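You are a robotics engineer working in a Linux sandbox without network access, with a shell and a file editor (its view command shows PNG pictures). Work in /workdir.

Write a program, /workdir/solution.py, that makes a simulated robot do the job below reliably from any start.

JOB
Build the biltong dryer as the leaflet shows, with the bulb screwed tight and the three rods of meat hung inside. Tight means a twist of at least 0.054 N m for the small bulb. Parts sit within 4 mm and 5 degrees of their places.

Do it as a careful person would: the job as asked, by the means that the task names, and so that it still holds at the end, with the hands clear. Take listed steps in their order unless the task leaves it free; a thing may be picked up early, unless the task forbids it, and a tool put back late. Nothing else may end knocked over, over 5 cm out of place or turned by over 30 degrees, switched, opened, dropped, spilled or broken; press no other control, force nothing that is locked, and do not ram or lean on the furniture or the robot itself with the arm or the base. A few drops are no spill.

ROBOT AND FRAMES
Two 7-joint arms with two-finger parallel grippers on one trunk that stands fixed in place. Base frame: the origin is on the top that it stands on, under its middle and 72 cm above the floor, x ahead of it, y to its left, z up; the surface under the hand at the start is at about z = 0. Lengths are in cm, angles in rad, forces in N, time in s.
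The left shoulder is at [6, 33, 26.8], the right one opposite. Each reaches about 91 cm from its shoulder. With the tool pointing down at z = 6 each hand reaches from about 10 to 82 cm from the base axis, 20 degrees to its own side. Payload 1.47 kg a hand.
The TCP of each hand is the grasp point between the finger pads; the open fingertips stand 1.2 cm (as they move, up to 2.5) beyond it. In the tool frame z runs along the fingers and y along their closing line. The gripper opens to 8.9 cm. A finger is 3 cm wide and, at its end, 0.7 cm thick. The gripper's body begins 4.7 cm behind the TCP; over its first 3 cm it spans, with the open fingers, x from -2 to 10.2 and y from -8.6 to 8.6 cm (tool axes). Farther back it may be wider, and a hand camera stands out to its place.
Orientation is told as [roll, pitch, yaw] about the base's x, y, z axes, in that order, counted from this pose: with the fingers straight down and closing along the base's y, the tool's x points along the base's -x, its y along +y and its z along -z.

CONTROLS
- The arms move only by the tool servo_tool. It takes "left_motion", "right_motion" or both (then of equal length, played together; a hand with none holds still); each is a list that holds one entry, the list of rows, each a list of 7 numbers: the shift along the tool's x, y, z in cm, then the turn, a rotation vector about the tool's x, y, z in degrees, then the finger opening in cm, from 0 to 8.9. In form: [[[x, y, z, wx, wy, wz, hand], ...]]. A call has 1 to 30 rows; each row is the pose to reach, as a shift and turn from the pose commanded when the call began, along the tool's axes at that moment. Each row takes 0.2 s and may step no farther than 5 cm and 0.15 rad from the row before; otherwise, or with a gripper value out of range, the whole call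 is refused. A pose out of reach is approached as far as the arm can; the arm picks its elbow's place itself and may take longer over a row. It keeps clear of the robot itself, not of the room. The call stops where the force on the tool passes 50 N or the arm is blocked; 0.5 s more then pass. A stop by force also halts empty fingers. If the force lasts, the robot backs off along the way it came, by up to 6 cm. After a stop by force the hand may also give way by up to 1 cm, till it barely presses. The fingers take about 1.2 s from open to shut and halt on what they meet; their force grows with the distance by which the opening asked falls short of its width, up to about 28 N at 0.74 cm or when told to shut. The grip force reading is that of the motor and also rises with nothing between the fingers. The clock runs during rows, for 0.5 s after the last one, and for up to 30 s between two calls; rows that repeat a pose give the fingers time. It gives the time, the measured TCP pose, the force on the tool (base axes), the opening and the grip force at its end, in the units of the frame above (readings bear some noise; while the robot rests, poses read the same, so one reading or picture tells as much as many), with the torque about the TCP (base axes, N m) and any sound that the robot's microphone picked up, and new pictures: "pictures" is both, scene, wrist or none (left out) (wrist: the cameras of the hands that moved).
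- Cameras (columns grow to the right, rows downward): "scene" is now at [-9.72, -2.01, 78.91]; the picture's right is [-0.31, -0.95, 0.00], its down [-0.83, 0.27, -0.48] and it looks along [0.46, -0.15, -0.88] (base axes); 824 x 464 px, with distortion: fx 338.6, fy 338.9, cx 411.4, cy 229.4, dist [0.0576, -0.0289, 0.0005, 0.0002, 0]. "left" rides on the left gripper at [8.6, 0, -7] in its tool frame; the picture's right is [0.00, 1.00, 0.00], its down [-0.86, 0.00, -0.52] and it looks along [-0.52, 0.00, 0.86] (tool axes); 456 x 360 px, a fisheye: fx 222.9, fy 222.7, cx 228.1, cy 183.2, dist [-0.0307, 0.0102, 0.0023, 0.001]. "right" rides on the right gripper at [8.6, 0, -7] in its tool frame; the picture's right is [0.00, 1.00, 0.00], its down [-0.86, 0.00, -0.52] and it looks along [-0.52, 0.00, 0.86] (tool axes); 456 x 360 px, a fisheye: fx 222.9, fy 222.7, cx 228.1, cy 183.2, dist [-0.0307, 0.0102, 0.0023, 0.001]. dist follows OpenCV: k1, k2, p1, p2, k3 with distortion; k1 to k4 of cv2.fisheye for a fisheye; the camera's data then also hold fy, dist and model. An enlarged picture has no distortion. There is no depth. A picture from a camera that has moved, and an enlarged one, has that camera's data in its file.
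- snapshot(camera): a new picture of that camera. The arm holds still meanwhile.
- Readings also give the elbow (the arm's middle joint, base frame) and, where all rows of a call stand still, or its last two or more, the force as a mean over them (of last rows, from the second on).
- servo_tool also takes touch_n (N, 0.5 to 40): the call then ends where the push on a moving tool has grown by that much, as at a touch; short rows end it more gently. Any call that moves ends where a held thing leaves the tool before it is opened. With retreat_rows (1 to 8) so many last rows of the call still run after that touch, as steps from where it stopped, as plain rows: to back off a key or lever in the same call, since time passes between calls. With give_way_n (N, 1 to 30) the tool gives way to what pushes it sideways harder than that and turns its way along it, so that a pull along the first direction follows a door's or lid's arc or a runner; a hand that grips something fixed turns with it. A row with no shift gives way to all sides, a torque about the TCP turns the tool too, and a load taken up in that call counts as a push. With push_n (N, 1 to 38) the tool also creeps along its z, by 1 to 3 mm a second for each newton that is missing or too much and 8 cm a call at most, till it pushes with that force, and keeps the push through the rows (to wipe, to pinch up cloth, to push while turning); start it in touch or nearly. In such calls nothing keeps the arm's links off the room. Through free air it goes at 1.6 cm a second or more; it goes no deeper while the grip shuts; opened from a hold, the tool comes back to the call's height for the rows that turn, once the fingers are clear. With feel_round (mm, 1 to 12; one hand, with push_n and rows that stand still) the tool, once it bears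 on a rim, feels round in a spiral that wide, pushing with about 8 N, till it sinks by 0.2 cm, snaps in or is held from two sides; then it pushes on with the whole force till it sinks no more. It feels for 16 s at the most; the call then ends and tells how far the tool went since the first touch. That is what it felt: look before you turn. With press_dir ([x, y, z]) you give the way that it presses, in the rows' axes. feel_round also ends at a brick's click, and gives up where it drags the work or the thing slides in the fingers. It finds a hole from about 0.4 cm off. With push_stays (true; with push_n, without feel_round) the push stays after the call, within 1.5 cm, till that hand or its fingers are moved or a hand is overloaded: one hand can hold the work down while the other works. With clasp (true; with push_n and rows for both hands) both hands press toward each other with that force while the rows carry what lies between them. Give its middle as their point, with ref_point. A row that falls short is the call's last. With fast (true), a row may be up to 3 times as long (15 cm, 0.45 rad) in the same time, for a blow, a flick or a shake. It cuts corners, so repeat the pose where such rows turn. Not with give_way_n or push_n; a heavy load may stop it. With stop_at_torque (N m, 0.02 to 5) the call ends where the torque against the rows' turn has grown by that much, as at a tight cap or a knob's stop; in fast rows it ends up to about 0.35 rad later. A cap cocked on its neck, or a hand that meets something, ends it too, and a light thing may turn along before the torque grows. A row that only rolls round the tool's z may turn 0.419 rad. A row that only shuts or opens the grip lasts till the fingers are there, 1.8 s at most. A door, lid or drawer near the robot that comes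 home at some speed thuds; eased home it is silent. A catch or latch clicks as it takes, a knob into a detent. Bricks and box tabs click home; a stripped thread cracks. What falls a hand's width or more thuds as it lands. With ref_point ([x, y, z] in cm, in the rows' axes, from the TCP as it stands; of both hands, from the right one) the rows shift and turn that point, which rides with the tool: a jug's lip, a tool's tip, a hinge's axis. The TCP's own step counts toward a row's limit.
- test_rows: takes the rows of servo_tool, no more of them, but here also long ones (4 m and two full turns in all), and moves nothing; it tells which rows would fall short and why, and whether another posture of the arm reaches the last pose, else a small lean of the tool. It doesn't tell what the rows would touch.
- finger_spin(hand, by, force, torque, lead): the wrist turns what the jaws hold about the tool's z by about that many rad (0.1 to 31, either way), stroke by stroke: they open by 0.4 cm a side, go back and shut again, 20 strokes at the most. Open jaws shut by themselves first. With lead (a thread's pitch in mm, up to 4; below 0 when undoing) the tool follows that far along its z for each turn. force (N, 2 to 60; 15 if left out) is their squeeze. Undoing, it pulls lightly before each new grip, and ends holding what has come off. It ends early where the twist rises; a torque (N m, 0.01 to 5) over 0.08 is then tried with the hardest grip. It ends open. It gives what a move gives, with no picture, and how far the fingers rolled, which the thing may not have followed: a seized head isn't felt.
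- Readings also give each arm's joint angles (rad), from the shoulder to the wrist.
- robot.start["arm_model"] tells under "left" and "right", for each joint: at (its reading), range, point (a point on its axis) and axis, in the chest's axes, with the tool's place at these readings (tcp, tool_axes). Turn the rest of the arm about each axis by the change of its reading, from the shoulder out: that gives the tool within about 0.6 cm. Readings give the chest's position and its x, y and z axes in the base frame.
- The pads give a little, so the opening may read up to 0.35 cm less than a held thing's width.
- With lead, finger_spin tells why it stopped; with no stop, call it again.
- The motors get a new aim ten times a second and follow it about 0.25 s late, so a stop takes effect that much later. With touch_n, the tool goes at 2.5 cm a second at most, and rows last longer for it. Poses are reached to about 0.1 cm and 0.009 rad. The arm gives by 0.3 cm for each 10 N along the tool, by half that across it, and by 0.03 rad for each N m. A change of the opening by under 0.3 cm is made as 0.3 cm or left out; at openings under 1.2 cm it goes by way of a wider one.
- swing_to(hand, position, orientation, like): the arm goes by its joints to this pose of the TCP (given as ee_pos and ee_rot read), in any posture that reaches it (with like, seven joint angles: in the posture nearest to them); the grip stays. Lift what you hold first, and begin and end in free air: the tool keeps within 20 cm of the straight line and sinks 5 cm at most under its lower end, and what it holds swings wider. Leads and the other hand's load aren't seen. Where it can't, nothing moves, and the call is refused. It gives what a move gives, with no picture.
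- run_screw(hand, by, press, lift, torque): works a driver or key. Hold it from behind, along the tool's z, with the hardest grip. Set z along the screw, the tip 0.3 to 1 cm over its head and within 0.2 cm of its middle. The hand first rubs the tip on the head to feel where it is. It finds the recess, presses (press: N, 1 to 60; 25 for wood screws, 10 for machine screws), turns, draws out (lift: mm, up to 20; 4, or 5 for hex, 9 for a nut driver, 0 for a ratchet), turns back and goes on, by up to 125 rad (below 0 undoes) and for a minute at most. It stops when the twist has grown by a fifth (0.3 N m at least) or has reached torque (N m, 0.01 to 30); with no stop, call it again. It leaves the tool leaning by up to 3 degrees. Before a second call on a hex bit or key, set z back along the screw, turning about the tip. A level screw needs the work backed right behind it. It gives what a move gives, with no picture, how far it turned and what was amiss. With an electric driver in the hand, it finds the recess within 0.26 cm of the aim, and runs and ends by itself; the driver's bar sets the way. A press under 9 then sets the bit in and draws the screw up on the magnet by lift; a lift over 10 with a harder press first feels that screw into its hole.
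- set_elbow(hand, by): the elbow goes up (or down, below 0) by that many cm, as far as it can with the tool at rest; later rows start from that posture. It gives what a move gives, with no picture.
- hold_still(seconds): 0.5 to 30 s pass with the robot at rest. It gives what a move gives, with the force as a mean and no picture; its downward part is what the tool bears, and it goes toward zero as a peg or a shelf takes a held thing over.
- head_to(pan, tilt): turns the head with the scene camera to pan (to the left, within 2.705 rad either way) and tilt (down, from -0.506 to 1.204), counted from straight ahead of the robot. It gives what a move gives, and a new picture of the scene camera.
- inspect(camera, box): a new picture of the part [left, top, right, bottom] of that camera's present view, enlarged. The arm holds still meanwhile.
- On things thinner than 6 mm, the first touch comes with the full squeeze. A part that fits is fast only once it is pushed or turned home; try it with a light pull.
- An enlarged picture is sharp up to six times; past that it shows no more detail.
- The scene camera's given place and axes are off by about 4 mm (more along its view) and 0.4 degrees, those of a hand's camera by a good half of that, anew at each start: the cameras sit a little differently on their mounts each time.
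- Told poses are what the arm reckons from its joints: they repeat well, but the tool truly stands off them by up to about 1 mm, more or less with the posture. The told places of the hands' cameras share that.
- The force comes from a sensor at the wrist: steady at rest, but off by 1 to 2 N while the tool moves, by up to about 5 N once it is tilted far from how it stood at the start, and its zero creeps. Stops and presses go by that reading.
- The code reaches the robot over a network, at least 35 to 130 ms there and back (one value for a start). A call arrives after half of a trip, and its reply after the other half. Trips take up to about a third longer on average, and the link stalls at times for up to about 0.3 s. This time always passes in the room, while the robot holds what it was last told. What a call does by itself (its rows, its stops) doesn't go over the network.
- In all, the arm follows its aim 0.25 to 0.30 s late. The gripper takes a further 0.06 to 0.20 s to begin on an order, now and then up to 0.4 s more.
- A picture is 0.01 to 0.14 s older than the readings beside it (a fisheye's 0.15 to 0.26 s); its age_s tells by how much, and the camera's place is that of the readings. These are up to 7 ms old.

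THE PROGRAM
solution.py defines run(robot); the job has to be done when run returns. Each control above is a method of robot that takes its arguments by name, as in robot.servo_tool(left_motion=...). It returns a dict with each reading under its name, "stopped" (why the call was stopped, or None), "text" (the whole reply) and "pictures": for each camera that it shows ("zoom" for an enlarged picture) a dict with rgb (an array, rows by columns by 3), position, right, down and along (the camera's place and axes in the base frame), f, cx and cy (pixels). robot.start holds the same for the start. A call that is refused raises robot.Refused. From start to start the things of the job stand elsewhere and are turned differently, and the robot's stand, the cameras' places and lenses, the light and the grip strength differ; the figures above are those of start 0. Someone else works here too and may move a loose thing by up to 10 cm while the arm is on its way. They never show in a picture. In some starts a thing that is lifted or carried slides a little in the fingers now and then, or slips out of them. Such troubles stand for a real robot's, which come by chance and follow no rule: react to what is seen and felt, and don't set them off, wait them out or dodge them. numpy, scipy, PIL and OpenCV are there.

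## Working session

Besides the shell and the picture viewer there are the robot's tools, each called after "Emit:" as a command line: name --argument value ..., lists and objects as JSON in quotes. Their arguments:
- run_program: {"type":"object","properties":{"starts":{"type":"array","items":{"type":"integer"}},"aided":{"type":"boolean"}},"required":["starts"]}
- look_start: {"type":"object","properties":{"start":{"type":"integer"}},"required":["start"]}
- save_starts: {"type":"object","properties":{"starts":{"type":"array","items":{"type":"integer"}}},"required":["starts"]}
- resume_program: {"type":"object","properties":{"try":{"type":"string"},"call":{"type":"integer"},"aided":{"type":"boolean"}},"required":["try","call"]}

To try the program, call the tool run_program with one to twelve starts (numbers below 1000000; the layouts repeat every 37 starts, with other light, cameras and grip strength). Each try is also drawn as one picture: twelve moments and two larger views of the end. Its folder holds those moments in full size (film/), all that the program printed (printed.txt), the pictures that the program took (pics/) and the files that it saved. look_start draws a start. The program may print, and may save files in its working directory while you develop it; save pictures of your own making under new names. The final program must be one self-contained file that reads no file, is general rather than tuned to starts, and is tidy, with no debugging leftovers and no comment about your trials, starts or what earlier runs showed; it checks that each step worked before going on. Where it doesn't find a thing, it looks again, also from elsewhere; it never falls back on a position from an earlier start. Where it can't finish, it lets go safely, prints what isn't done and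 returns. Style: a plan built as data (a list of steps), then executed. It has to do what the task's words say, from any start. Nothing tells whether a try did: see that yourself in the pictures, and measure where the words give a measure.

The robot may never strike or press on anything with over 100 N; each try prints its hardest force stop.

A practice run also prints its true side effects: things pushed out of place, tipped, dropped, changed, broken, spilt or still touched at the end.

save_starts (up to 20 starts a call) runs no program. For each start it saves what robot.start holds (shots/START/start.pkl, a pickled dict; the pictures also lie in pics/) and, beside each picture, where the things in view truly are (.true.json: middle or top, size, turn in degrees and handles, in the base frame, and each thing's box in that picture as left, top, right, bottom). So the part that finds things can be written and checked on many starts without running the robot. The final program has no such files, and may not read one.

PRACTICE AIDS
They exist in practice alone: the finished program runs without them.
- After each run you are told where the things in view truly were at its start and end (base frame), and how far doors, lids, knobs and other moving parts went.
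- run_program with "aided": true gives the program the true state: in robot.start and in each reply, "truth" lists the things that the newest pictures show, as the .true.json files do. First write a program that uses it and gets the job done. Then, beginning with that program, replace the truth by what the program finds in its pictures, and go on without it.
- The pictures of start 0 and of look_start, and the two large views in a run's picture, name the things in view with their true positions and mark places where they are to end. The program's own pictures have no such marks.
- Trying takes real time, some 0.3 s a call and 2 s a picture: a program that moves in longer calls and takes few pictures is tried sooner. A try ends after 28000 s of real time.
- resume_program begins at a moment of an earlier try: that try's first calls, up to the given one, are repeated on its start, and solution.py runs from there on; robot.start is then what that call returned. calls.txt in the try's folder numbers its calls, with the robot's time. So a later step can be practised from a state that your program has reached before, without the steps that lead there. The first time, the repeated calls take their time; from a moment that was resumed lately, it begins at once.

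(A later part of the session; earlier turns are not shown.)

View /workdir/pics/a.png

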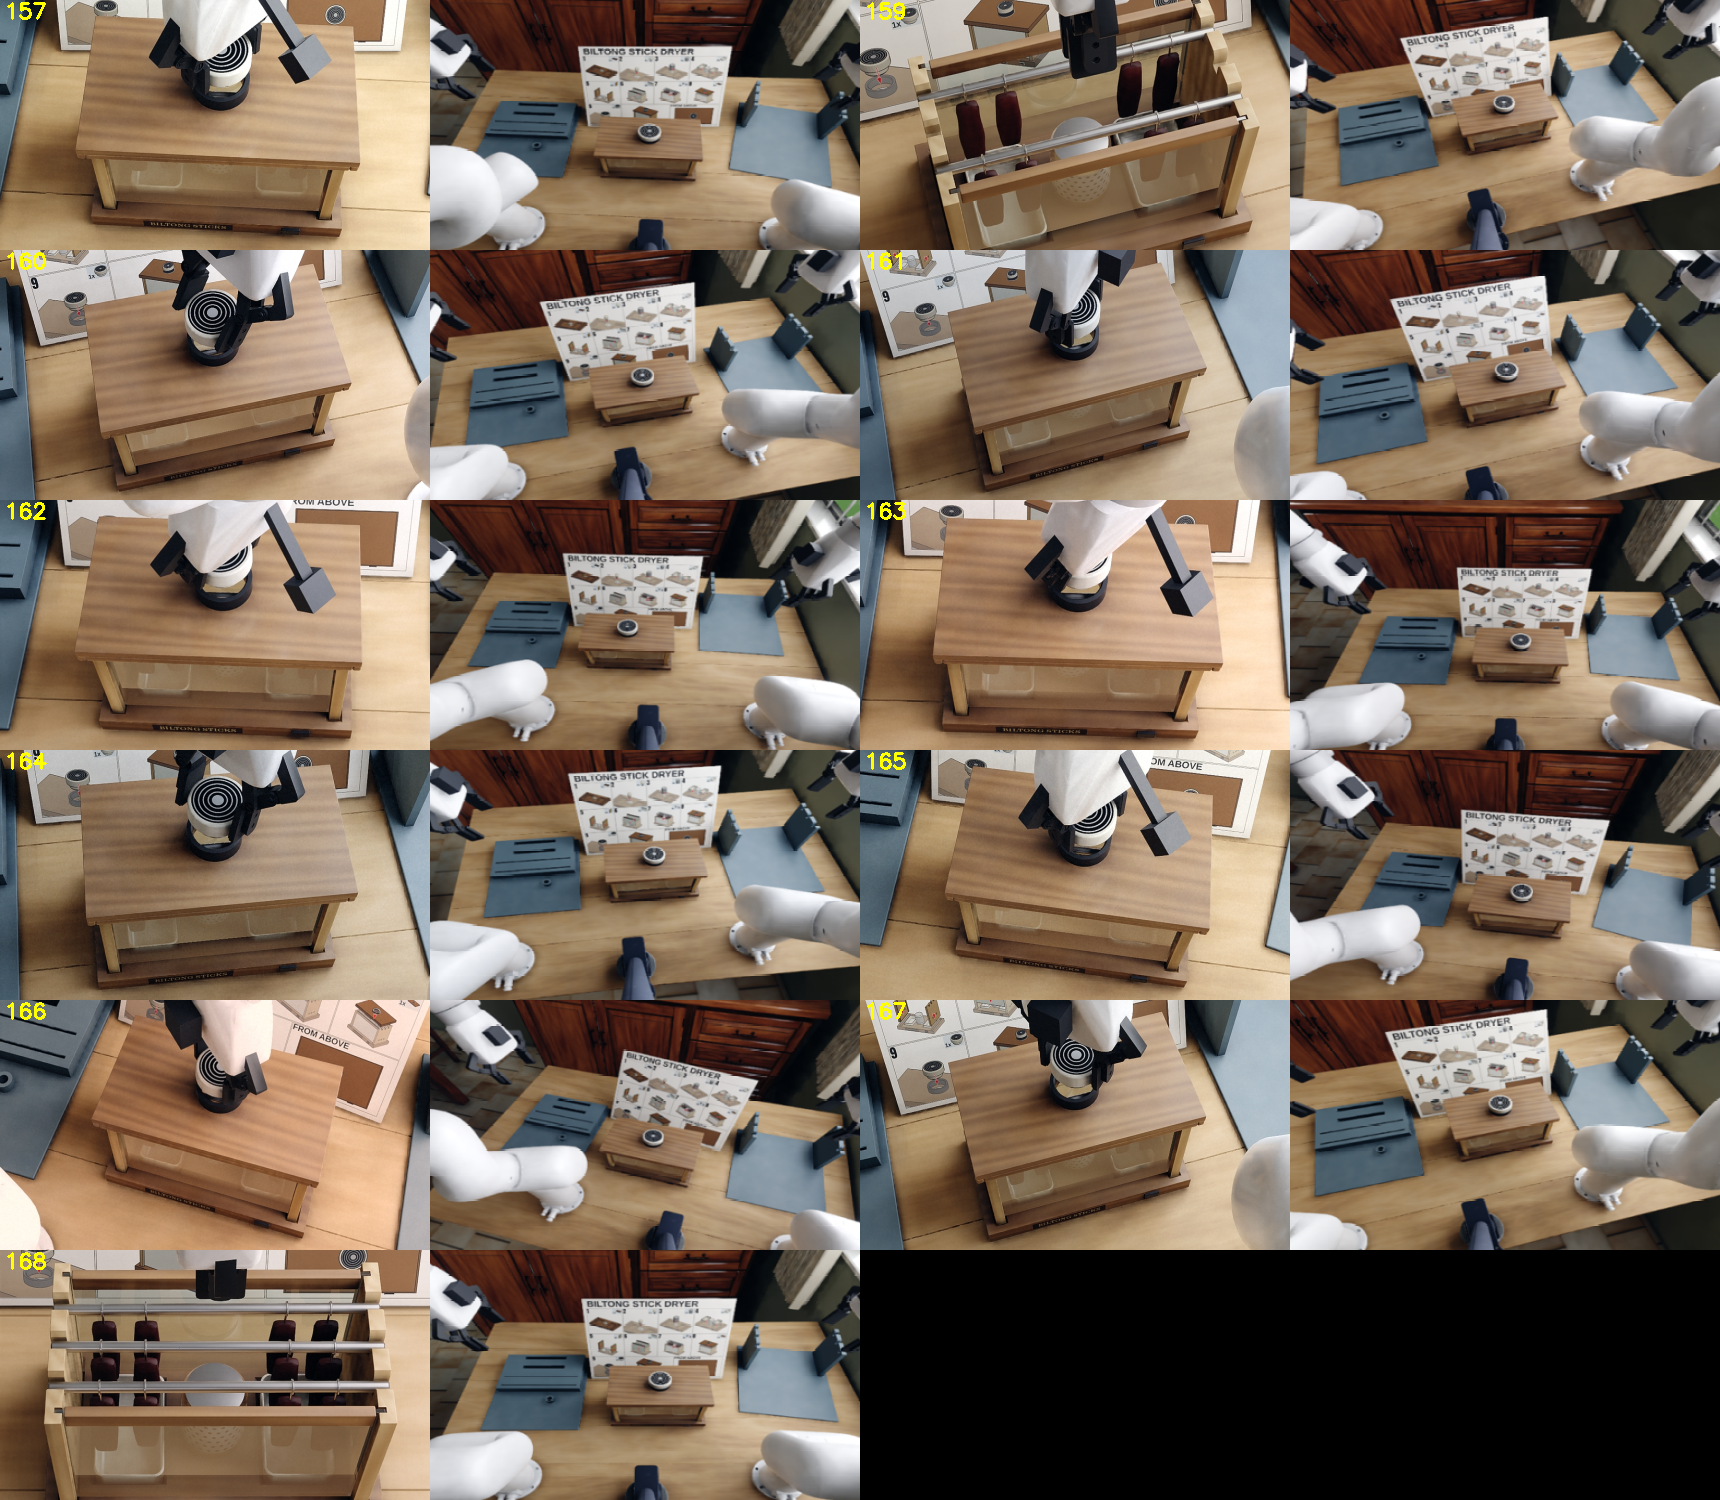

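```bash
cd /workdir; cmp solution.py dev/solution_070.py && echo same; ls; ls runs 2>/dev/null | tail -15; cat dev/t88.py; cat dev/mont.py
```

```text
same
__pycache__
dev
pics
runs
shots
solution.py
src
start0
tab.py
tab.txt
068_start151
068_start152
069_start152
070_start157
070_start158
070_start159
070_start160
070_start161
070_start162
070_start163
070_start164
070_start165
070_start166
070_start167
070_start168
import cv2,glob,sys,numpy as np
run=sys.argv[1]; ims=[]
for s in sys.argv[2:]:
    P=sorted(glob.glob(f'/workdir/runs/{run}_start{s}/pics/*.png'),key=lambda f:int(f.split('/')[-1].split('_')[0]))
    names=[f.split('/')[-1] for f in P]
    runs=[k for k in range(len(P)-4) if all('zoom' in n for n in names[k:k+5]) and int(names[k+4][:3])-int(names[k][:3])==4]
    a=cv2.imread(P[runs[-1]+4]); b=cv2.imread(P[-1]); e=cv2.imread(sorted(glob.glob(f'/workdir/runs/{run}_start{s}/film/*.png'))[-1])
    h,w=e.shape[:2]; e=e[int(.1*h):int(.8*h),int(.2*w):int(.8*w)]
    row=[cv2.resize(i,(430,250),interpolation=cv2.INTER_AREA) for i in (a,e)]
    im=np.hstack(row); cv2.putText(im,s,(4,18),0,.7,(0,255,255),2); ims.append(im)
if len(ims)%2: ims.append(ims[0]*0)
cv2.imwrite('/workdir/pics/a.png',np.vstack([np.hstack(ims[k:k+2]) for k in range(0,len(ims),2)]))
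import sys,cv2,numpy as np
# mont.py out cols scale files...
out,cols,sc=sys.argv[1],int(sys.argv[2]),float(sys.argv[3])
ims=[cv2.imread(f) for f in sys.argv[4:]]
ims=[cv2.resize(i,None,fx=sc,fy=sc,interpolation=cv2.INTER_AREA if sc<1 else cv2.INTER_CUBIC) for i in ims]
h=max(i.shape[0] for i in ims);w=max(i.shape[1] for i in ims)
rows=(len(ims)+cols-1)//cols
M=np.zeros((rows*h,cols*w,3),np.uint8)
for k,i in enumerate(ims):
    cv2.putText(i,sys.argv[4+k].split('/')[-1][:-4],(3,14),0,0.45,(0,255,255),1)
    M[k//cols*h:k//cols*h+i.shape[0],k%cols*w:k%cols*w+i.shape[1]]=i
cv2.imwrite(out,M)
```

```bash
cd /workdir; cat runs/070_start158/printed.txt | tail -40; tail -30 runs/070_start158/calls.txt; ls runs/070_start158/pics | tail -30; wc -l src/*
```

```text
hang the near rod in its notches: the rod slipped from the fingers
hang the near rod in its notches: the rod was not where it had been
Stopped: the rod is nowhere to be seen. Not done: hang the near rod in its notches; hang the middle rod in its notches; put on the lid; set the fan in the collar.
437 758.8 s set_elbow
438 758.9 s inspect
439 759.0 s test_rows
440 762.5 s servo_tool
441 762.6 s snapshot
442 762.7 s test_rows
443 767.2 s servo_tool
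444 767.3 s snapshot
445 767.4 s test_rows
446 771.9 s servo_tool
447 772.0 s snapshot
448 772.1 s test_rows
449 776.0 s servo_tool
450 776.1 s inspect
451 776.2 s test_rows
452 780.3 s servo_tool
453 780.4 s snapshot
454 780.5 s test_rows
455 785.0 s servo_tool
456 785.9 s set_elbow
457 786.0 s snapshot
458 786.6 s test_rows
459 792.2 s servo_tool
460 792.3 s snapshot
461 792.5 s test_rows
462 795.7 s servo_tool
463 796.8 s set_elbow
464 796.9 s inspect
465 797.0 s inspect
466 797.1 s snapshot
462_left.json
462_left.png
465_left.json
465_left.png
469_left.json
469_left.png
472_zoom.json
472_zoom.png
476_zoom.json
476_zoom.png
479_right.json
479_right.png
482_right.json
482_right.png
485_right.json
485_right.png
488_zoom.json
488_zoom.png
492_right.json
492_right.png
496_right.json
496_right.png
499_right.json
499_right.png
503_zoom.json
503_zoom.png
504_zoom.json
504_zoom.png
505_scene.json
505_scene.png
    22 src/00_head.py
    98 src/10_poses.py
   132 src/20_shapes.py
    57 src/25_gripper.py
   164 src/27_kit.py
   293 src/30_seeing.py
   209 src/40_hand.py
   150 src/45_kinds.py
   270 src/50_bench.py
   139 src/55_plan.py
   569 src/60_build.py
    13 src/90_run.py
  2116 total
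```

```bash
cd /workdir; cat src/45_kinds.py; cat src/55_plan.py
```

```text
# ---------------------------------------------------------------- kinds of things

FLAT = (1, 1, 0.05, 0.002, 0.002, 0.05)
LOOSE = (1, 1, 0.4, 0.12, 0.12, 0.1)
SEATED = (0.4, 0.4, 0.15, 0.02, 0.02, 0.02)
TIPPING_STEP = 0.15


@dataclass(eq=False)
class Kind:
    """turns is how often the shape repeats in a full turn (0: round); a holder has contents, with their poses in it;
    match is the least rating at which such a thing counts as found; tipping is how far it may be tipped about its
    x and y and still be taken; the two faces of a two-faced one look alike from afar."""
    name: str
    shape: Shape
    turns: int
    doubt: tuple
    floor: float = 0.0
    contents: tuple = ()
    match: float = 0.085
    tipping: tuple = (0.0, 0.0)
    two_faced: bool = False

    @property
    def top(self):
        return shift(z=self.shape.corners[:, 2].max())

    @property
    def middle(self):
        return shift(z=self.top[2, 3] / 2)

    @property
    def flip(self):
        """The change that stands such a thing on its head, or back on its feet."""
        return self.top @ turn(y=PI)

    def likenesses(self, from_afar=False):
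        """The turns that leave such a thing looking the same."""
        count = 2 if from_afar and self.two_faced else self.turns or 24
        return [turn(z=2 * PI * k / count) for k in range(count)]

    def lookalikes(self, pose, flipped):
        """Poses that are easily taken for this one: level, tipped more or less, and if asked the other way up."""
        (x, y), lies = (pose @ self.top)[:2, 3], pose[2, 2] < 0.7
        poses = [] if lies else [shift(x, y, z) @ turn(z=heading(pose)) for z in (0, MAT)]
        if lies and self.turns:
            poses += [pose @ hinge @ turn(y=angle) @ inverse(hinge)
                      for hinge in (np.eye(4), self.top) for angle in (-0.22, 0.22)]
        return poses + [pose @ self.flip] if flipped and (lies or not self.turns) else poses

    def attitudes(self):
        """How such a thing may lie tipped after a fall."""
        about_x, about_y = (round(most / TIPPING_STEP) for most in self.tipping)
        poses = []
        for i, j in itertools.product(range(-about_x, about_x + 1), range(-about_y * (self.turns == 1), about_y + 1)):
            if 0 < math.hypot(i, j) < max(about_x, about_y) + 0.5:
                lean = turn(i * TIPPING_STEP, j * TIPPING_STEP)
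                corners = apply(lean, self.shape.corners)
                poses.append(shift(*-corners[:, :2].mean(axis=0), -corners[:, 2].min()) @ lean)
        return poses


BASE = Kind('base', base_shape(), 2, FLAT)
BULB = Kind('bulb', bulb_shape(), 0, SEATED)
GUARD = Kind('guard', guard_shape(), 0, LOOSE, MAT / 2, tipping=(0, PI))
DISH = Kind('dish', dish_shape(), 2, LOOSE, MAT / 2, tipping=(1.65, 1.2))
BOARD = Kind('end board', board_shape(), 1, SEATED, tipping=(0.3, 1.65), two_faced=True)
PANE = Kind('pane', pane_shape(), 2, SEATED, tipping=(0.3, 1.65))
ROD = Kind('rod', rod_shape(), 2, (0.4, 0.4, 0.15, 0.02, 0, 0.02))
LID = Kind('lid', lid_shape(), 2, (1, 1, 0.4, 0.04, 0.04, 0.1), MAT, tipping=(0.9, 0.9))
FAN = Kind('fan', fan_shape(), 0, LOOSE, MAT / 2, tipping=(0, PI))
LEAFLET = Kind('leaflet', leaflet_shape(), 1, FLAT)
RACK = Kind('rack', rack_shape(), 1, FLAT, match=0.07, contents=(
    (BULB, shift(-4.4, -4.0, 0.8)), (PANE, shift(1.0, 0, MAT)), (PANE, shift(5.2, 0, MAT)),
    (BOARD, shift(9.6, 0, MAT)), (BOARD, shift(14.2, 0, MAT))))
STAND = Kind('rod stand', stand_shape(), 1, FLAT, match=0.07, contents=tuple(
    (ROD, shift(x, 0, 3.6)) for x in (5.0, 9.2, 13.4)))


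class Thing(Body):
    """Its riders stand in or on it and go where it goes. Its guesses are where searches for it have ended so far;
    its home is where it was first picked up."""

    def __init__(self, kind, pose=np.eye(4), holder=None):
        super().__init__(kind.shape, pose)
        self.kind, self.holder, self.home, self.tried_grips, self.guesses = kind, holder, None, [], []
        self.built = self.lost = self.handled = False
        self.riders = [Thing(member, pose @ seat, self) for member, seat in kind.contents]

    def doubt(self, spread):
        super().doubt(spread)
        if spread is not FIXED and not self.kind.turns:
            self.spread[5] = 0

    @property
    def corners(self):
        return apply(self.pose, self.shape.corners)

    @property
    def group(self):
        return [self] + self.riders

    def whole(self):
        """A stand-in that has the shape of this thing with its riders."""
        stand_in = copy.copy(self)
        stand_in.shape = Shape()
        for member in self.group:
            stand_in.shape.include(member.shape, inverse(self.pose) @ member.pose)
        stand_in.doubt(self.kind.doubt)
        return stand_in

    def suppose(self, pose):
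        """Puts a stand-in at the pose, to be fitted from there."""
        self.pose = pose
        self.doubt(LOOSE if tipped(pose) else self.kind.doubt)

    def fit_tipped(self, pictures, scenery):
        """Fits a stand-in whose top is about right, sliding it and swinging it about that. Returns the support."""
        top, hinged = self.kind.top, Shape()
        hinged.include(self.shape, inverse(top))
        hung = Body(hinged, self.pose @ top, LOOSE)
        _, half_length, height = self.shape.corners.max(axis=0)
        for slide in (0.55 * half_length, 0.15 * half_length):
            share = locate(hung, pictures, (0, slide, 0.08 * height, 0, 0.22, 0), scenery, 3, 0)
        self.pose = hung.pose @ inverse(top)
        return share

    def odds(self, pose):
        """How likely it is there: less so tipped, far from where it fell, or where it has been sought in vain."""
        letdowns = sum(distance(pose, guess) < 2.5 and alignment(pose, guess) > 0.85 for guess in self.guesses)
        rolled = level_distance(pose, self.pose) if self.handled and not self.guesses else 0.0
        return 0.5 ** (tipped(pose) + letdowns) / (1 + (rolled / 20) ** 2)

    def move_to(self, pose):
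        motion = pose @ inverse(self.pose)
        for member in self.group:
            member.pose = motion @ member.pose

    def settle(self, pose):
        """Moves it to the pose, or to one that looks the same from afar and turns it less."""
        self.move_to(least_turned(pose @ self.kind.likenesses(from_afar=True), self.pose))

    def ride(self, holder):
        if self.holder:
            self.holder.riders.remove(self)
        if holder:
            holder.riders.append(self)
        self.holder = holder


# ---------------------------------------------------------------- the plan

ALONG, ACROSS = (0, PI), (PI / 2, -PI / 2)
ALL_ROUND = np.arange(24) * PI / 12
LEANS = (0.0, 0.26, -0.26, 0.52, -0.52)


@dataclass
class Hold:
    """The opening before, the width held, the opening after; grips are (cost, the tool's pose in the part's axes).
    It serves for a part that is tipped by tilt or more. If the part cannot be put in that way, offer is how the left
    hand turns it for the right one to take over; the right hand offers it the other way round. In a hold that swivels,
    the part may turn about the closing line under its own weight."""
    opening: float
    width: float
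    release: float
    grips: list
    tilt: float = 0.0
    offer: np.ndarray = None
    swivels: bool = False


def pinch(spot, width, yaw, lean=0.0):
    """The tool's pose whose fingers, shut to that width, reach down to the spot."""
    return tool_pose(np.add(spot, (0, 0, finger_reach(width) * math.cos(lean) + 1.55 * abs(math.sin(lean)))), yaw, lean)


def pinches(spot, width, yaws, leans=(0.0,), cost=0.0):
    return [(cost + 2 * abs(lean), pinch(spot, width, yaw, lean)) for yaw in yaws for lean in leans]


def steep_pinches(spot, width, yaws):
    """Grips for a thing that lies on its side."""
    return [(cost, grip @ shift(z=-1.1)) for cost, grip in pinches(spot, width, yaws, (0.8, -0.8, 1.05, -1.05), 3.0)]


def wall_pinches(side):
    """Grips on the dish's long wall and short wall on that side."""
    return (pinches((0, side * 2.7, 1.0), 0.3, ALONG, LEANS)
            + pinches((side * 4.4, 0, 1.0), 0.3, ACROSS, LEANS, cost=0.3)
            + steep_pinches((side * 4.4, 0, 0.4), 0.3, ACROSS))


def from_below(kind, opening, width, release, depth, yaws):
    """The hold for a thing that lies upside down."""
    grips = [(cost, kind.flip @ grip) for cost, grip in pinches((0, 0, depth), width, yaws, LEANS)]
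    return Hold(opening, width, release, grips, 1.9, turn(x=PI / 2))


def from_the_side(height, yaws, grips):
    """The grips, laid on their side at that height and turned by each yaw about the thing's axis."""
    return [(cost, shift(z=height) @ turn(z=yaw) @ turn(x=PI / 2) @ grip) for yaw in yaws for cost, grip in grips]


def from_either_face(width, tips):
    """Grips for a thing that lies flat, from poses of the fingertips on its face that looks along x."""
    return [(0.0, turn(z=face) @ tip @ turn(z=roll) @ shift(z=-finger_reach(width)))
            for tip in tips for face in ALONG for roll in ALONG]


HOLDS = {
    BULB: Hold(4.5, 2.56, 4.5, pinches((0, 0, 2.2), 2.56, ALL_ROUND, (0.0, 0.17, -0.17))
               + pinches((0, 0, 3.0), 2.56, ALL_ROUND, cost=1.5)),
    GUARD: Hold(7.2, 5.05, 6.5, pinches((0, 0, 3.6), 5.05, ALL_ROUND, LEANS)
                + steep_pinches((0, 0, 2.2), 5.05, ALL_ROUND)),
    DISH: Hold(2.6, 0.3, 1.6, wall_pinches(-1) + wall_pinches(1)),
    BOARD: Hold(3.0, 1.2, 2.6, pinches((0, 0, 11.9), 1.2, ACROSS) + pinches((0, 0, 13.0), 1.2, ACROSS, cost=3.0)),
    PANE: Hold(2.8, 0.8, 2.2, pinches((0, 0, 10.6), 0.8, ACROSS) + pinches((0, 0, 11.9), 0.8, ACROSS, cost=3.0)),
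    ROD: Hold(2.0, 0.8, 1.25, [(abs(roll), shift(z=ROD_AXIS) @ turn(y=roll) @ pinch((0, 0, -1.25), 0.8, yaw))
                              for roll in (0, 0.25, -0.25, 0.42, -0.42) for yaw in ACROSS]),
    LID: Hold(7.4, 5.5, 7.0, pinches((0, 0, 1.78), 5.5, ALL_ROUND, LEANS)),
    FAN: Hold(7.5, 5.55, 7.0, pinches((0, 0, 0.95), 5.55, ALL_ROUND, LEANS)
              + steep_pinches((0, 0, 0.5), 5.55, ALL_ROUND)),
}
IN_NOTCHES = [tool_pose((0.7, 0, 13.45), 0, 0.8), tool_pose((0.85, 0, 13.35), 0, 0.65)]
ACROSS_STRIP = [shift(0.05, y, 12.66) @ turn(y=PI / 2) @ tool_pose((0, 0, 0), PI / 2) for y in (-4.5, 4.5)]
RESCUES = {
    GUARD: from_below(GUARD, 7.2, 5.05, 6.5, 4.4, ALL_ROUND),
    DISH: from_below(DISH, 7.6, 5.55, 7.0, 0.8, ALONG),
    FAN: from_below(FAN, 6.5, 4.3, 5.8, 1.85, ALL_ROUND),
    BOARD: Hold(5.72, 5.48, 5.8, from_either_face(5.48, IN_NOTCHES), 1.1, swivels=True),
    PANE: Hold(2.8, 1.48, 2.6, from_either_face(1.48, ACROSS_STRIP), 1.1, turn(z=PI / 2)),
}
HANDOVER = (36.0, 0.0, 32.0)
# These only serve to move a thing that lies on its side.
SIDE_HOLDS = {
    GUARD: [Hold(7.2, 5.05, 6.5, from_the_side(3.3, ALL_ROUND, pinches((0, 0, -1.3), 5.05, ACROSS, LEANS))),
            Hold(8.5, 6.55, 8.0, from_the_side(3.3, ALL_ROUND, pinches((0, 0, -0.5), 6.55, ALONG)))],
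    DISH: [Hold(4.6, 2.6, 4.2, from_the_side(1.3, ALONG, pinches((0, 0, 0.6), 2.6, ALONG, LEANS)))],
    FAN: [Hold(5.0, 3.0, 4.6, from_the_side(1.5, ALL_ROUND, pinches((0, 0, -0.5), 3.0, ALONG)))],
}


def hold_for(thing):
    rescue = RESCUES.get(thing.kind)
    return rescue if rescue and thing.pose[2, 2] < math.cos(rescue.tilt) else HOLDS[thing.kind]


@dataclass
class Step:
    """place is the part's pose on its host. Counted from there, the part comes among others at the height entry, meets
    what takes it at the height mouth, and is in below the height play. A snug part has less room there than can be
    seen; one that dangles may be left swinging; short is where the fingers must stop; twist is in N m. A hold is
    given only where it is not the usual one."""
    name: str
    kind: Kind
    place: np.ndarray
    entry: float
    mouth: float
    play: float = 0.5
    host: Kind = BASE
    snug: bool = False
    dangles: bool = False
    short: float = 0.0
    twist: float = 0.0
    hold: Hold = None


PLAN = [
    Step('screw in the bulb', BULB, shift(z=3.1), 1.3, 1.3, 1.05, twist=0.08),
    Step('set the guard over the bulb', GUARD, shift(z=DECK), 5.8, 0.6, 0.25),
    Step('set the left dish in its pocket', DISH, shift(0, POCKET_Y, 1.0), 1.4, 1.4, 1.05, short=0.45),
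    Step('set the right dish in its pocket', DISH, shift(0, -POCKET_Y, 1.0), 1.4, 1.4, 1.05, short=0.45),
    Step('stand the right board in its slot', BOARD, shift(0, -SLOT_Y, 1.05) @ turn(z=-PI / 2), 3.0, 1.4, snug=True),
    Step('stand the left board in its slot', BOARD, shift(0, SLOT_Y, 1.05) @ turn(z=PI / 2), 3.0, 1.4, snug=True),
    Step('slide the far pane down its grooves', PANE, shift(GROOVE, 0, DECK), 13.4, 13.4, snug=True),
    Step('slide the near pane down its grooves', PANE, shift(-GROOVE, 0, DECK), 13.4, 13.4, snug=True),
    Step('hang the far rod in its notches', ROD, shift(NOTCH, 0, 5.2), 10.6, 1.4, dangles=True),
    Step('hang the near rod in its notches', ROD, shift(-NOTCH, 0, 5.2), 10.6, 1.4, dangles=True),
    Step('hang the middle rod in its notches', ROD, shift(0, 0, 5.2), 10.6, 1.4, dangles=True),
    Step('put on the lid', LID, shift(z=15.1), 0.8, 0.8, 0.33),
    Step('set the fan in the collar', FAN, shift(z=1.85), 1.35, 1.35, 0.7, host=LID),
]


def step_for(kind):
    return next(step for step in PLAN if step.kind is kind)
```

```bash
cd /workdir; cat src/50_bench.py
```

```text
# ---------------------------------------------------------------- the bench: what stands where

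TABLE = ((-2, 72), (-78, 78))
TABLE_TOP, WALL = block(200, 200, -10, 0), block(200, 10, 0, 100, y=-10)
PARKED, OVER_ALL, OVER_PARTS = 36.0, 31.0, 22.0
WALL_BEHIND_STAND, WALL_BESIDE_BASE = 17.5, 53.0
# Ways round: how far to go straight at first, and how far to swing out.
DETOURS = ((0, 0), (0, -7), (0, -14), (10, 0), (0, 8))
COMPASS = np.array([0, 2, -2, 1, -1, 3, -3, 4]) * PI / 4
CHANCE = 0.2
SLACK = (0.04, 0.04, 0.04, 0.001, 0.001, 0.001)
WANTED = (RACK, STAND, LEAFLET, LID, FAN, DISH, DISH, GUARD)
# Views for the left hand, mirrored for the right: offset from the base's middle, bearing, elevation, distance.
FIRST_VIEWS = (((0, 0, 2), -1.3, 1.1, 32), ((0, 27, 0), -PI / 2, 1.15, 41), ((20, 36, 0), 0, 1.2, 41),
               ((-2, 38, 0), PI / 2, 1.3, 41), ((0, 0, 2), 1.3, 1.0, 32))
MORE_VIEWS = (((-10, 25, 0), 0, 1.05, 43), ((30, 40, 0), -PI / 2, 1.3, 41), ((5, 55, 0), -0.8, 1.2, 41),
              ((-12, 55, 0), 0, 1.05, 43), ((10, 25, 0), 0.8, 1.3, 41))


class GiveUp(Exception):
    """The job cannot go on."""


class Mishap(Exception):
    """This attempt at a step has failed."""


class OutOfReach(Mishap):
    """As the part lies, no hand can take it to where it is wanted."""


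def robot_mounts():
    shape = Shape()
    for y in (33, -33):
        shape.lathe((6.5, 0), (6.5, 1.2), frame=shift(6, y))
        shape.lathe((4.8, 1.2), (4.8, 32), frame=shift(6, y))
    shape.lathe((5.2, 0), (5.2, 4.6))
    shape.solids += [block(10, 3, 4.5, 9.2, x=-2.3), Solid(rectangle(2.2, 1.8, 9) + rectangle(2.2, 1.8, 72, x=-13))]
    return Body(shape, np.eye(4))


def as_told(picture):
    """The same picture, with nothing about its camera left to adjust."""
    return Picture(picture.data, Estimate(picture.mount.pose), None, picture.screens)


def distinct(spots, middle):
    """The scored poses, without those that are much like one before."""
    kept = []
    for score, pose in spots:
        if not any(distance(pose @ middle, other @ middle) < 1.5 and alignment(pose, other) > 0.95 for other in kept):
            kept.append(pose)
            yield score, pose


class Bench:
    def __init__(self, robot):
        self.robot = robot
        self.hands = [Hand(robot, 'left'), Hand(robot, 'right')]
        self.scene = Camera(robot, 'scene', (0.5, 0.5, 1.0, 0.008, 0.008, 0.008))
        self.mounts = robot_mounts()
        self.wall = TABLE[1][0]
        self.base = Thing(BASE)
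        self.things, self.layout, self.surveyed = [], [], []
        self.safe_height = OVER_ALL

    def all(self, kind):
        return [thing for thing in self.things if thing.kind is kind]

    def other(self, hand):
        return self.hands[1 - self.hands.index(hand)]

    def scenery(self, *without):
        return [self.mounts] + [thing for thing in self.things if thing not in without]

    def possible(self, thing, pose, apart=2.0):
        """Whether the thing can have that pose: not sunk into the table, and so far apart from the others of its kind,
        on which it may lean unless they are built in."""
        sunk = tipped(pose) and apply(pose, thing.shape.corners)[:, 2].min() < -0.7
        twins = [(twin.pose, twin.kind.top if twin.built else np.eye(4))
                 for twin in self.all(thing.kind) if twin is not thing]
        return not sunk and all(distance(pose @ spot, twin @ spot) > apart for twin, spot in twins)

    def background(self, thing):
        """The survey's pictures, screened where this thing stood then, and any other that has been taken since."""
        gone = [entry for other, placed in self.layout if other in thing.group or other.handled for entry in placed]
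        return [Picture(picture.data, picture.mount, None, picture.screens + gone) for picture in self.surveyed]

    def staleness(self, thing, pose):
        """By how much more than chance a tipped thing's edges lie on ones that were there before it can have been."""
        share, _ = support(Body(thing.shape, pose), self.background(thing), self.scenery(thing))
        return max(0.0, share - CHANCE) if tipped(pose) else 0.0

    def obstacles(self, hand, *without):
        placed = [entry for body in self.scenery(*without) for entry in body.placed()]
        return as_obstacles(placed + self.other(hand).arm() + [(np.eye(4), TABLE_TOP), (shift(y=self.wall), WALL)])

    def take(self, camera, points=None):
        return camera.take(points, [entry for hand in self.hands for entry in hand.arm()])

    def routes(self, hand, start, goal, points, obstacles):
        """Ways to the goal on which the points, riding with the tool, pass everything: low and roomy ones first."""
        for margin in (1.5, 0.5):
            detours = list(DETOURS if distance(start, goal) > 15 else DETOURS[:1])
            for height in max(self.safe_height, min(start[2, 3], goal[2, 3])) + np.arange(0, 40, 2.0):
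                for detour in list(detours):
                    rise, across, fall = hand.way(start, goal, height, *detour)
                    tested = [across[-1], *across[bool(detour[0]):]]
                    if clearance(points, tested, obstacles, margin + 0.1, margin) > margin:
                        detours.remove(detour)
                        yield [start] + rise + across + fall

    def ways(self, hand, goal, points, obstacles):
        """The routes from here that the arm can make."""
        return filter(hand.reaches, self.routes(hand, hand.aim, goal, points, obstacles))

    def travel(self, hand, goal, points, obstacles):
        """Follows the first way to the goal; where the arm gets stuck after all, goes back and follows the next."""
        for way in self.ways(hand, goal, points, obstacles):
            if hand.cruise(way, self.wall):
                return True
            say(hand, '   travel stop')  #DBG
            if not ((hand.fell_short or hand.blocked) and hand.retrace(way)):
                break
        print('   travel not possible', hand.side, where(goal @ inverse(DOWN)))  #DBG
        return False

    def visit(self, hand, goal):
        """Takes the empty hand to a pose. Returns whether it got there."""
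        return self.travel(hand, goal, gripper_skin(hand.opening), self.obstacles(hand))

    def view(self, hand, offset, bearing, elevation, reach):
        target = self.base.pose[:3, 3] + np.multiply(offset, (1, hand.outward, 1))
        return self.visit(hand, hand.viewpoint(target, bearing * hand.outward, elevation, reach))

    def park(self, hand):
        """Puts the hand aside, high up, where its camera sees the base between the fingers, and unwinds the arm."""
        x, y = self.base.pose[:2, 3] + (0, 35 * hand.outward)
        aheads = [hand.shoulder[0] + math.sqrt(max(radius ** 2 - (y - hand.shoulder[1]) ** 2, 18 ** 2))
                  for radius in (28, 32, 37)]
        goals = [tool_pose((ahead, y, PARKED), math.atan2(-35 * hand.outward, x - ahead), -0.35) for ahead in aheads]
        there = any(separation(hand.pose, goal, 15) < 3 for goal in goals)
        if not (there or any(self.visit(hand, goal) for goal in goals)):
            hand.line(shift(z=max(0.0, PARKED - hand.aim[2, 3])) @ hand.aim)
            if hand.pose[2, 3] < OVER_ALL or not hand.swing(goals[0]):
                raise GiveUp(f'the {hand.side} hand cannot get out of the way')
        if hand.wound and hand.swing(hand.aim):
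            hand.raise_elbow()
        if hand.opening != OPEN:
            hand.grip(OPEN)

    def matches(self, thing, pictures, area=TABLE, attitudes=()):
        """Where the thing matches the pictures, clear of all others, upright or in one of the attitudes; best first."""
        kind, stand_in, scenery = thing.kind, thing.whole(), self.scenery(*thing.group)
        others = as_obstacles([entry for body in scenery for entry in body.placed()])
        upper = kind.shape.skin[kind.shape.skin[:, 2] > 0.6 * kind.shape.skin[:, 2].max()]
        footprint = np.vstack([upper * (1, 1, share) + (0, 0, 0.8) for share in (0.4, 1.0)])
        spots = search(stand_in.shape, pictures, scenery, area, kind.floor, kind.turns, attitudes,
                       self.background(thing))
        spots = sorted((spot for spot in spots if self.possible(thing, spot[1], 3.0)), key=lambda spot: -spot[0])
        matches, lengthwise = [], (0, 0.15 * kind.shape.corners[:, 1].max(), 0, 0, 0, 0)
        for is_tipped, count, overlap in ((False, 3, 0.05), (True, 24, 1.0)):
            clear = ((score, pose) for score, pose in spots if tipped(pose) == is_tipped and score > kind.match
                     and clearance(footprint, [pose], others, 0.0) > -overlap)
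            for score, pose in itertools.islice(distinct(clear, kind.middle) if is_tipped else clear, count):
                stand_in.suppose(pose)
                adjust([stand_in], pictures, scenery, WIDE)
                share = locate(stand_in, pictures, lengthwise, scenery, 1, 0)
                fits = score * share > kind.match
                # A tipped thing leans on others, and is so easily imagined that it has to fit better.
                if is_tipped:
                    share = stand_in.fit_tipped(pictures, scenery) - self.staleness(thing, stand_in.pose)
                    fits = share > 0.38 and clearance(kind.middle[None, :3, 3], [stand_in.pose], others) > 0
                print('   cand', kind.name, '%.2f %.2f %.2f' % (score, share, 0), where(stand_in.pose))  #DBG
                if fits and self.possible(thing, stand_in.pose):
                    matches.append((thing.odds(stand_in.pose) * score * share ** 2, stand_in.pose))
        return [pose for _, pose in sorted(matches, key=lambda match: -match[0])]

    def seek(self, thing, pictures, area=TABLE):
        """Puts a thing where it matches the pictures best. Returns whether it matches anywhere."""
        poses = self.matches(thing, pictures, area)
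        if poses:
            thing.settle(poses[0])
            self.things += [member for member in thing.group if member not in self.things]
        return bool(poses)

    def landings(self, thing):
        """How a thing may have come to rest after a fall: upright on something near, or tipped, on the table or on
        something low."""
        tops, grounds = {2}, {0}
        for pose, solid in (entry for other in self.things if other not in thing.group for entry in other.placed()):
            corners = apply(pose, solid.corners)
            (*low, _), (*high, top) = corners.min(axis=0), corners.max(axis=0)
            aside = np.abs(np.clip(thing.pose[:2, 3], low, high) - thing.pose[:2, 3]).max()
            if aside < 8 and 2 < top < OVER_PARTS:
                tops.add(round(top - thing.kind.floor))
            if aside < 1 and 2 < top < 4 and solid.radius > 8:
                grounds.add(round(top - thing.kind.floor))
        return ([shift(z=top) for top in sorted(tops)]
                + [shift(z=ground) @ attitude for ground in grounds for attitude in thing.kind.attitudes()])

    def clearings(self, thing):
        """Poses on the bare table by the base, turned this way and that, in which the thing would lie as it does."""
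        others = as_obstacles([entry for body in self.scenery(thing) for entry in body.placed()])
        lying = shift(*-(thing.pose @ thing.kind.middle)[:2, 3], -thing.corners[:, 2].min()) @ thing.pose
        spots = [shift(*self.base.pose[:2, 3] + offset) for offset in itertools.product((-16, -8, 0), range(0, 41, 5))]
        rooms = [(clearance(thing.shape.skin, [spot @ lying], others, 7.0), spot) for spot in spots]
        rooms.sort(key=lambda entry: 0.02 * distance(entry[1], thing.pose) - entry[0])
        return [spot @ turn(z=yaw) @ lying for room, spot in rooms[:5] if room > 2 for yaw in COMPASS]

    def find_base(self):
        for pan, tilt_down in ((None, None), (0.0, 1.1), (-0.5, 1.0), (0.5, 1.0)):
            if pan is not None:
                self.scene.point(pan, tilt_down)
            if self.seek(self.base, [as_told(self.take(self.scene))], ((10, 60), (-45, 45))):
                return
        raise GiveUp('the base is nowhere to be seen')

    def calibrate(self, pictures):
        """Finds how the cameras sit on their mounts, from their views of the base."""
        base = self.base
        base.doubt(FLAT)
        for span in (2.4, 2.4, 0.8):
            for picture in pictures:
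                seen, view = Body(base.shape, base.pose, (1, 1, 1, 0.008, 0.008, 0.02)), as_told(picture)
                locate(seen, [view], (span, span, span, 0, 0, 0), tries=4)
                picture.slack = Estimate(np.eye(4), SLACK)
                picture.slack.pose = inverse(view.pose) @ base.pose @ inverse(seen.pose) @ view.pose
            adjust([base], pictures)
            print('calib', where(base.pose), [('%.2f' % support(base, [p])[0], np.abs(difference(np.eye(4), p.slack.pose)[:3]).max().round(2).item()) for p in pictures])  #DBG
        for estimate in (base, self.scene.mount, *(hand.camera.mount for hand in self.hands)):
            estimate.doubt(FIXED)

    def tour(self, views):
        """Lets each hand look round its side. Returns the close pictures of the base and the wide ones."""
        close, wide = [], []
        self.park(self.hands[1])
        for hand in self.hands:
            for offset, bearing, elevation, reach in views:
                if self.view(hand, offset, bearing, elevation, reach):
                    if reach < 35:
                        close.append(self.take(hand.camera, self.base.corners))
                    else:
                        wide.append(self.take(hand.camera))
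            self.park(hand)
            close.append(self.take(hand.camera, self.base.corners))
        return close + [self.take(self.scene, self.base.corners)], wide + [self.take(self.scene)]

    def fence(self):
        """Allows for a wall on the right, just beyond the things that stand there."""
        stands = self.all(STAND)
        wall = stands[0].pose[1, 3] - WALL_BEHIND_STAND if stands else self.base.pose[1, 3] - WALL_BESIDE_BASE
        self.wall = min(wall, *(thing.corners[:, 1].min() - 0.3 for thing in self.things))

    def survey(self):
        self.find_base()
        self.fence()
        close, wide = self.tour(FIRST_VIEWS)
        self.calibrate(close)
        missing = [thing for thing in map(Thing, WANTED) if not self.seek(thing, wide)]
        self.fence()
        if missing:
            wide += self.tour(MORE_VIEWS)[1]
            for thing in missing:
                self.seek(thing, wide)
            self.fence()
        self.layout, self.surveyed = [(thing, thing.placed()) for thing in self.things], wide
        self.safe_height = 0.0 if all(map(self.all, (RACK, STAND, LEAFLET))) else OVER_ALL
```

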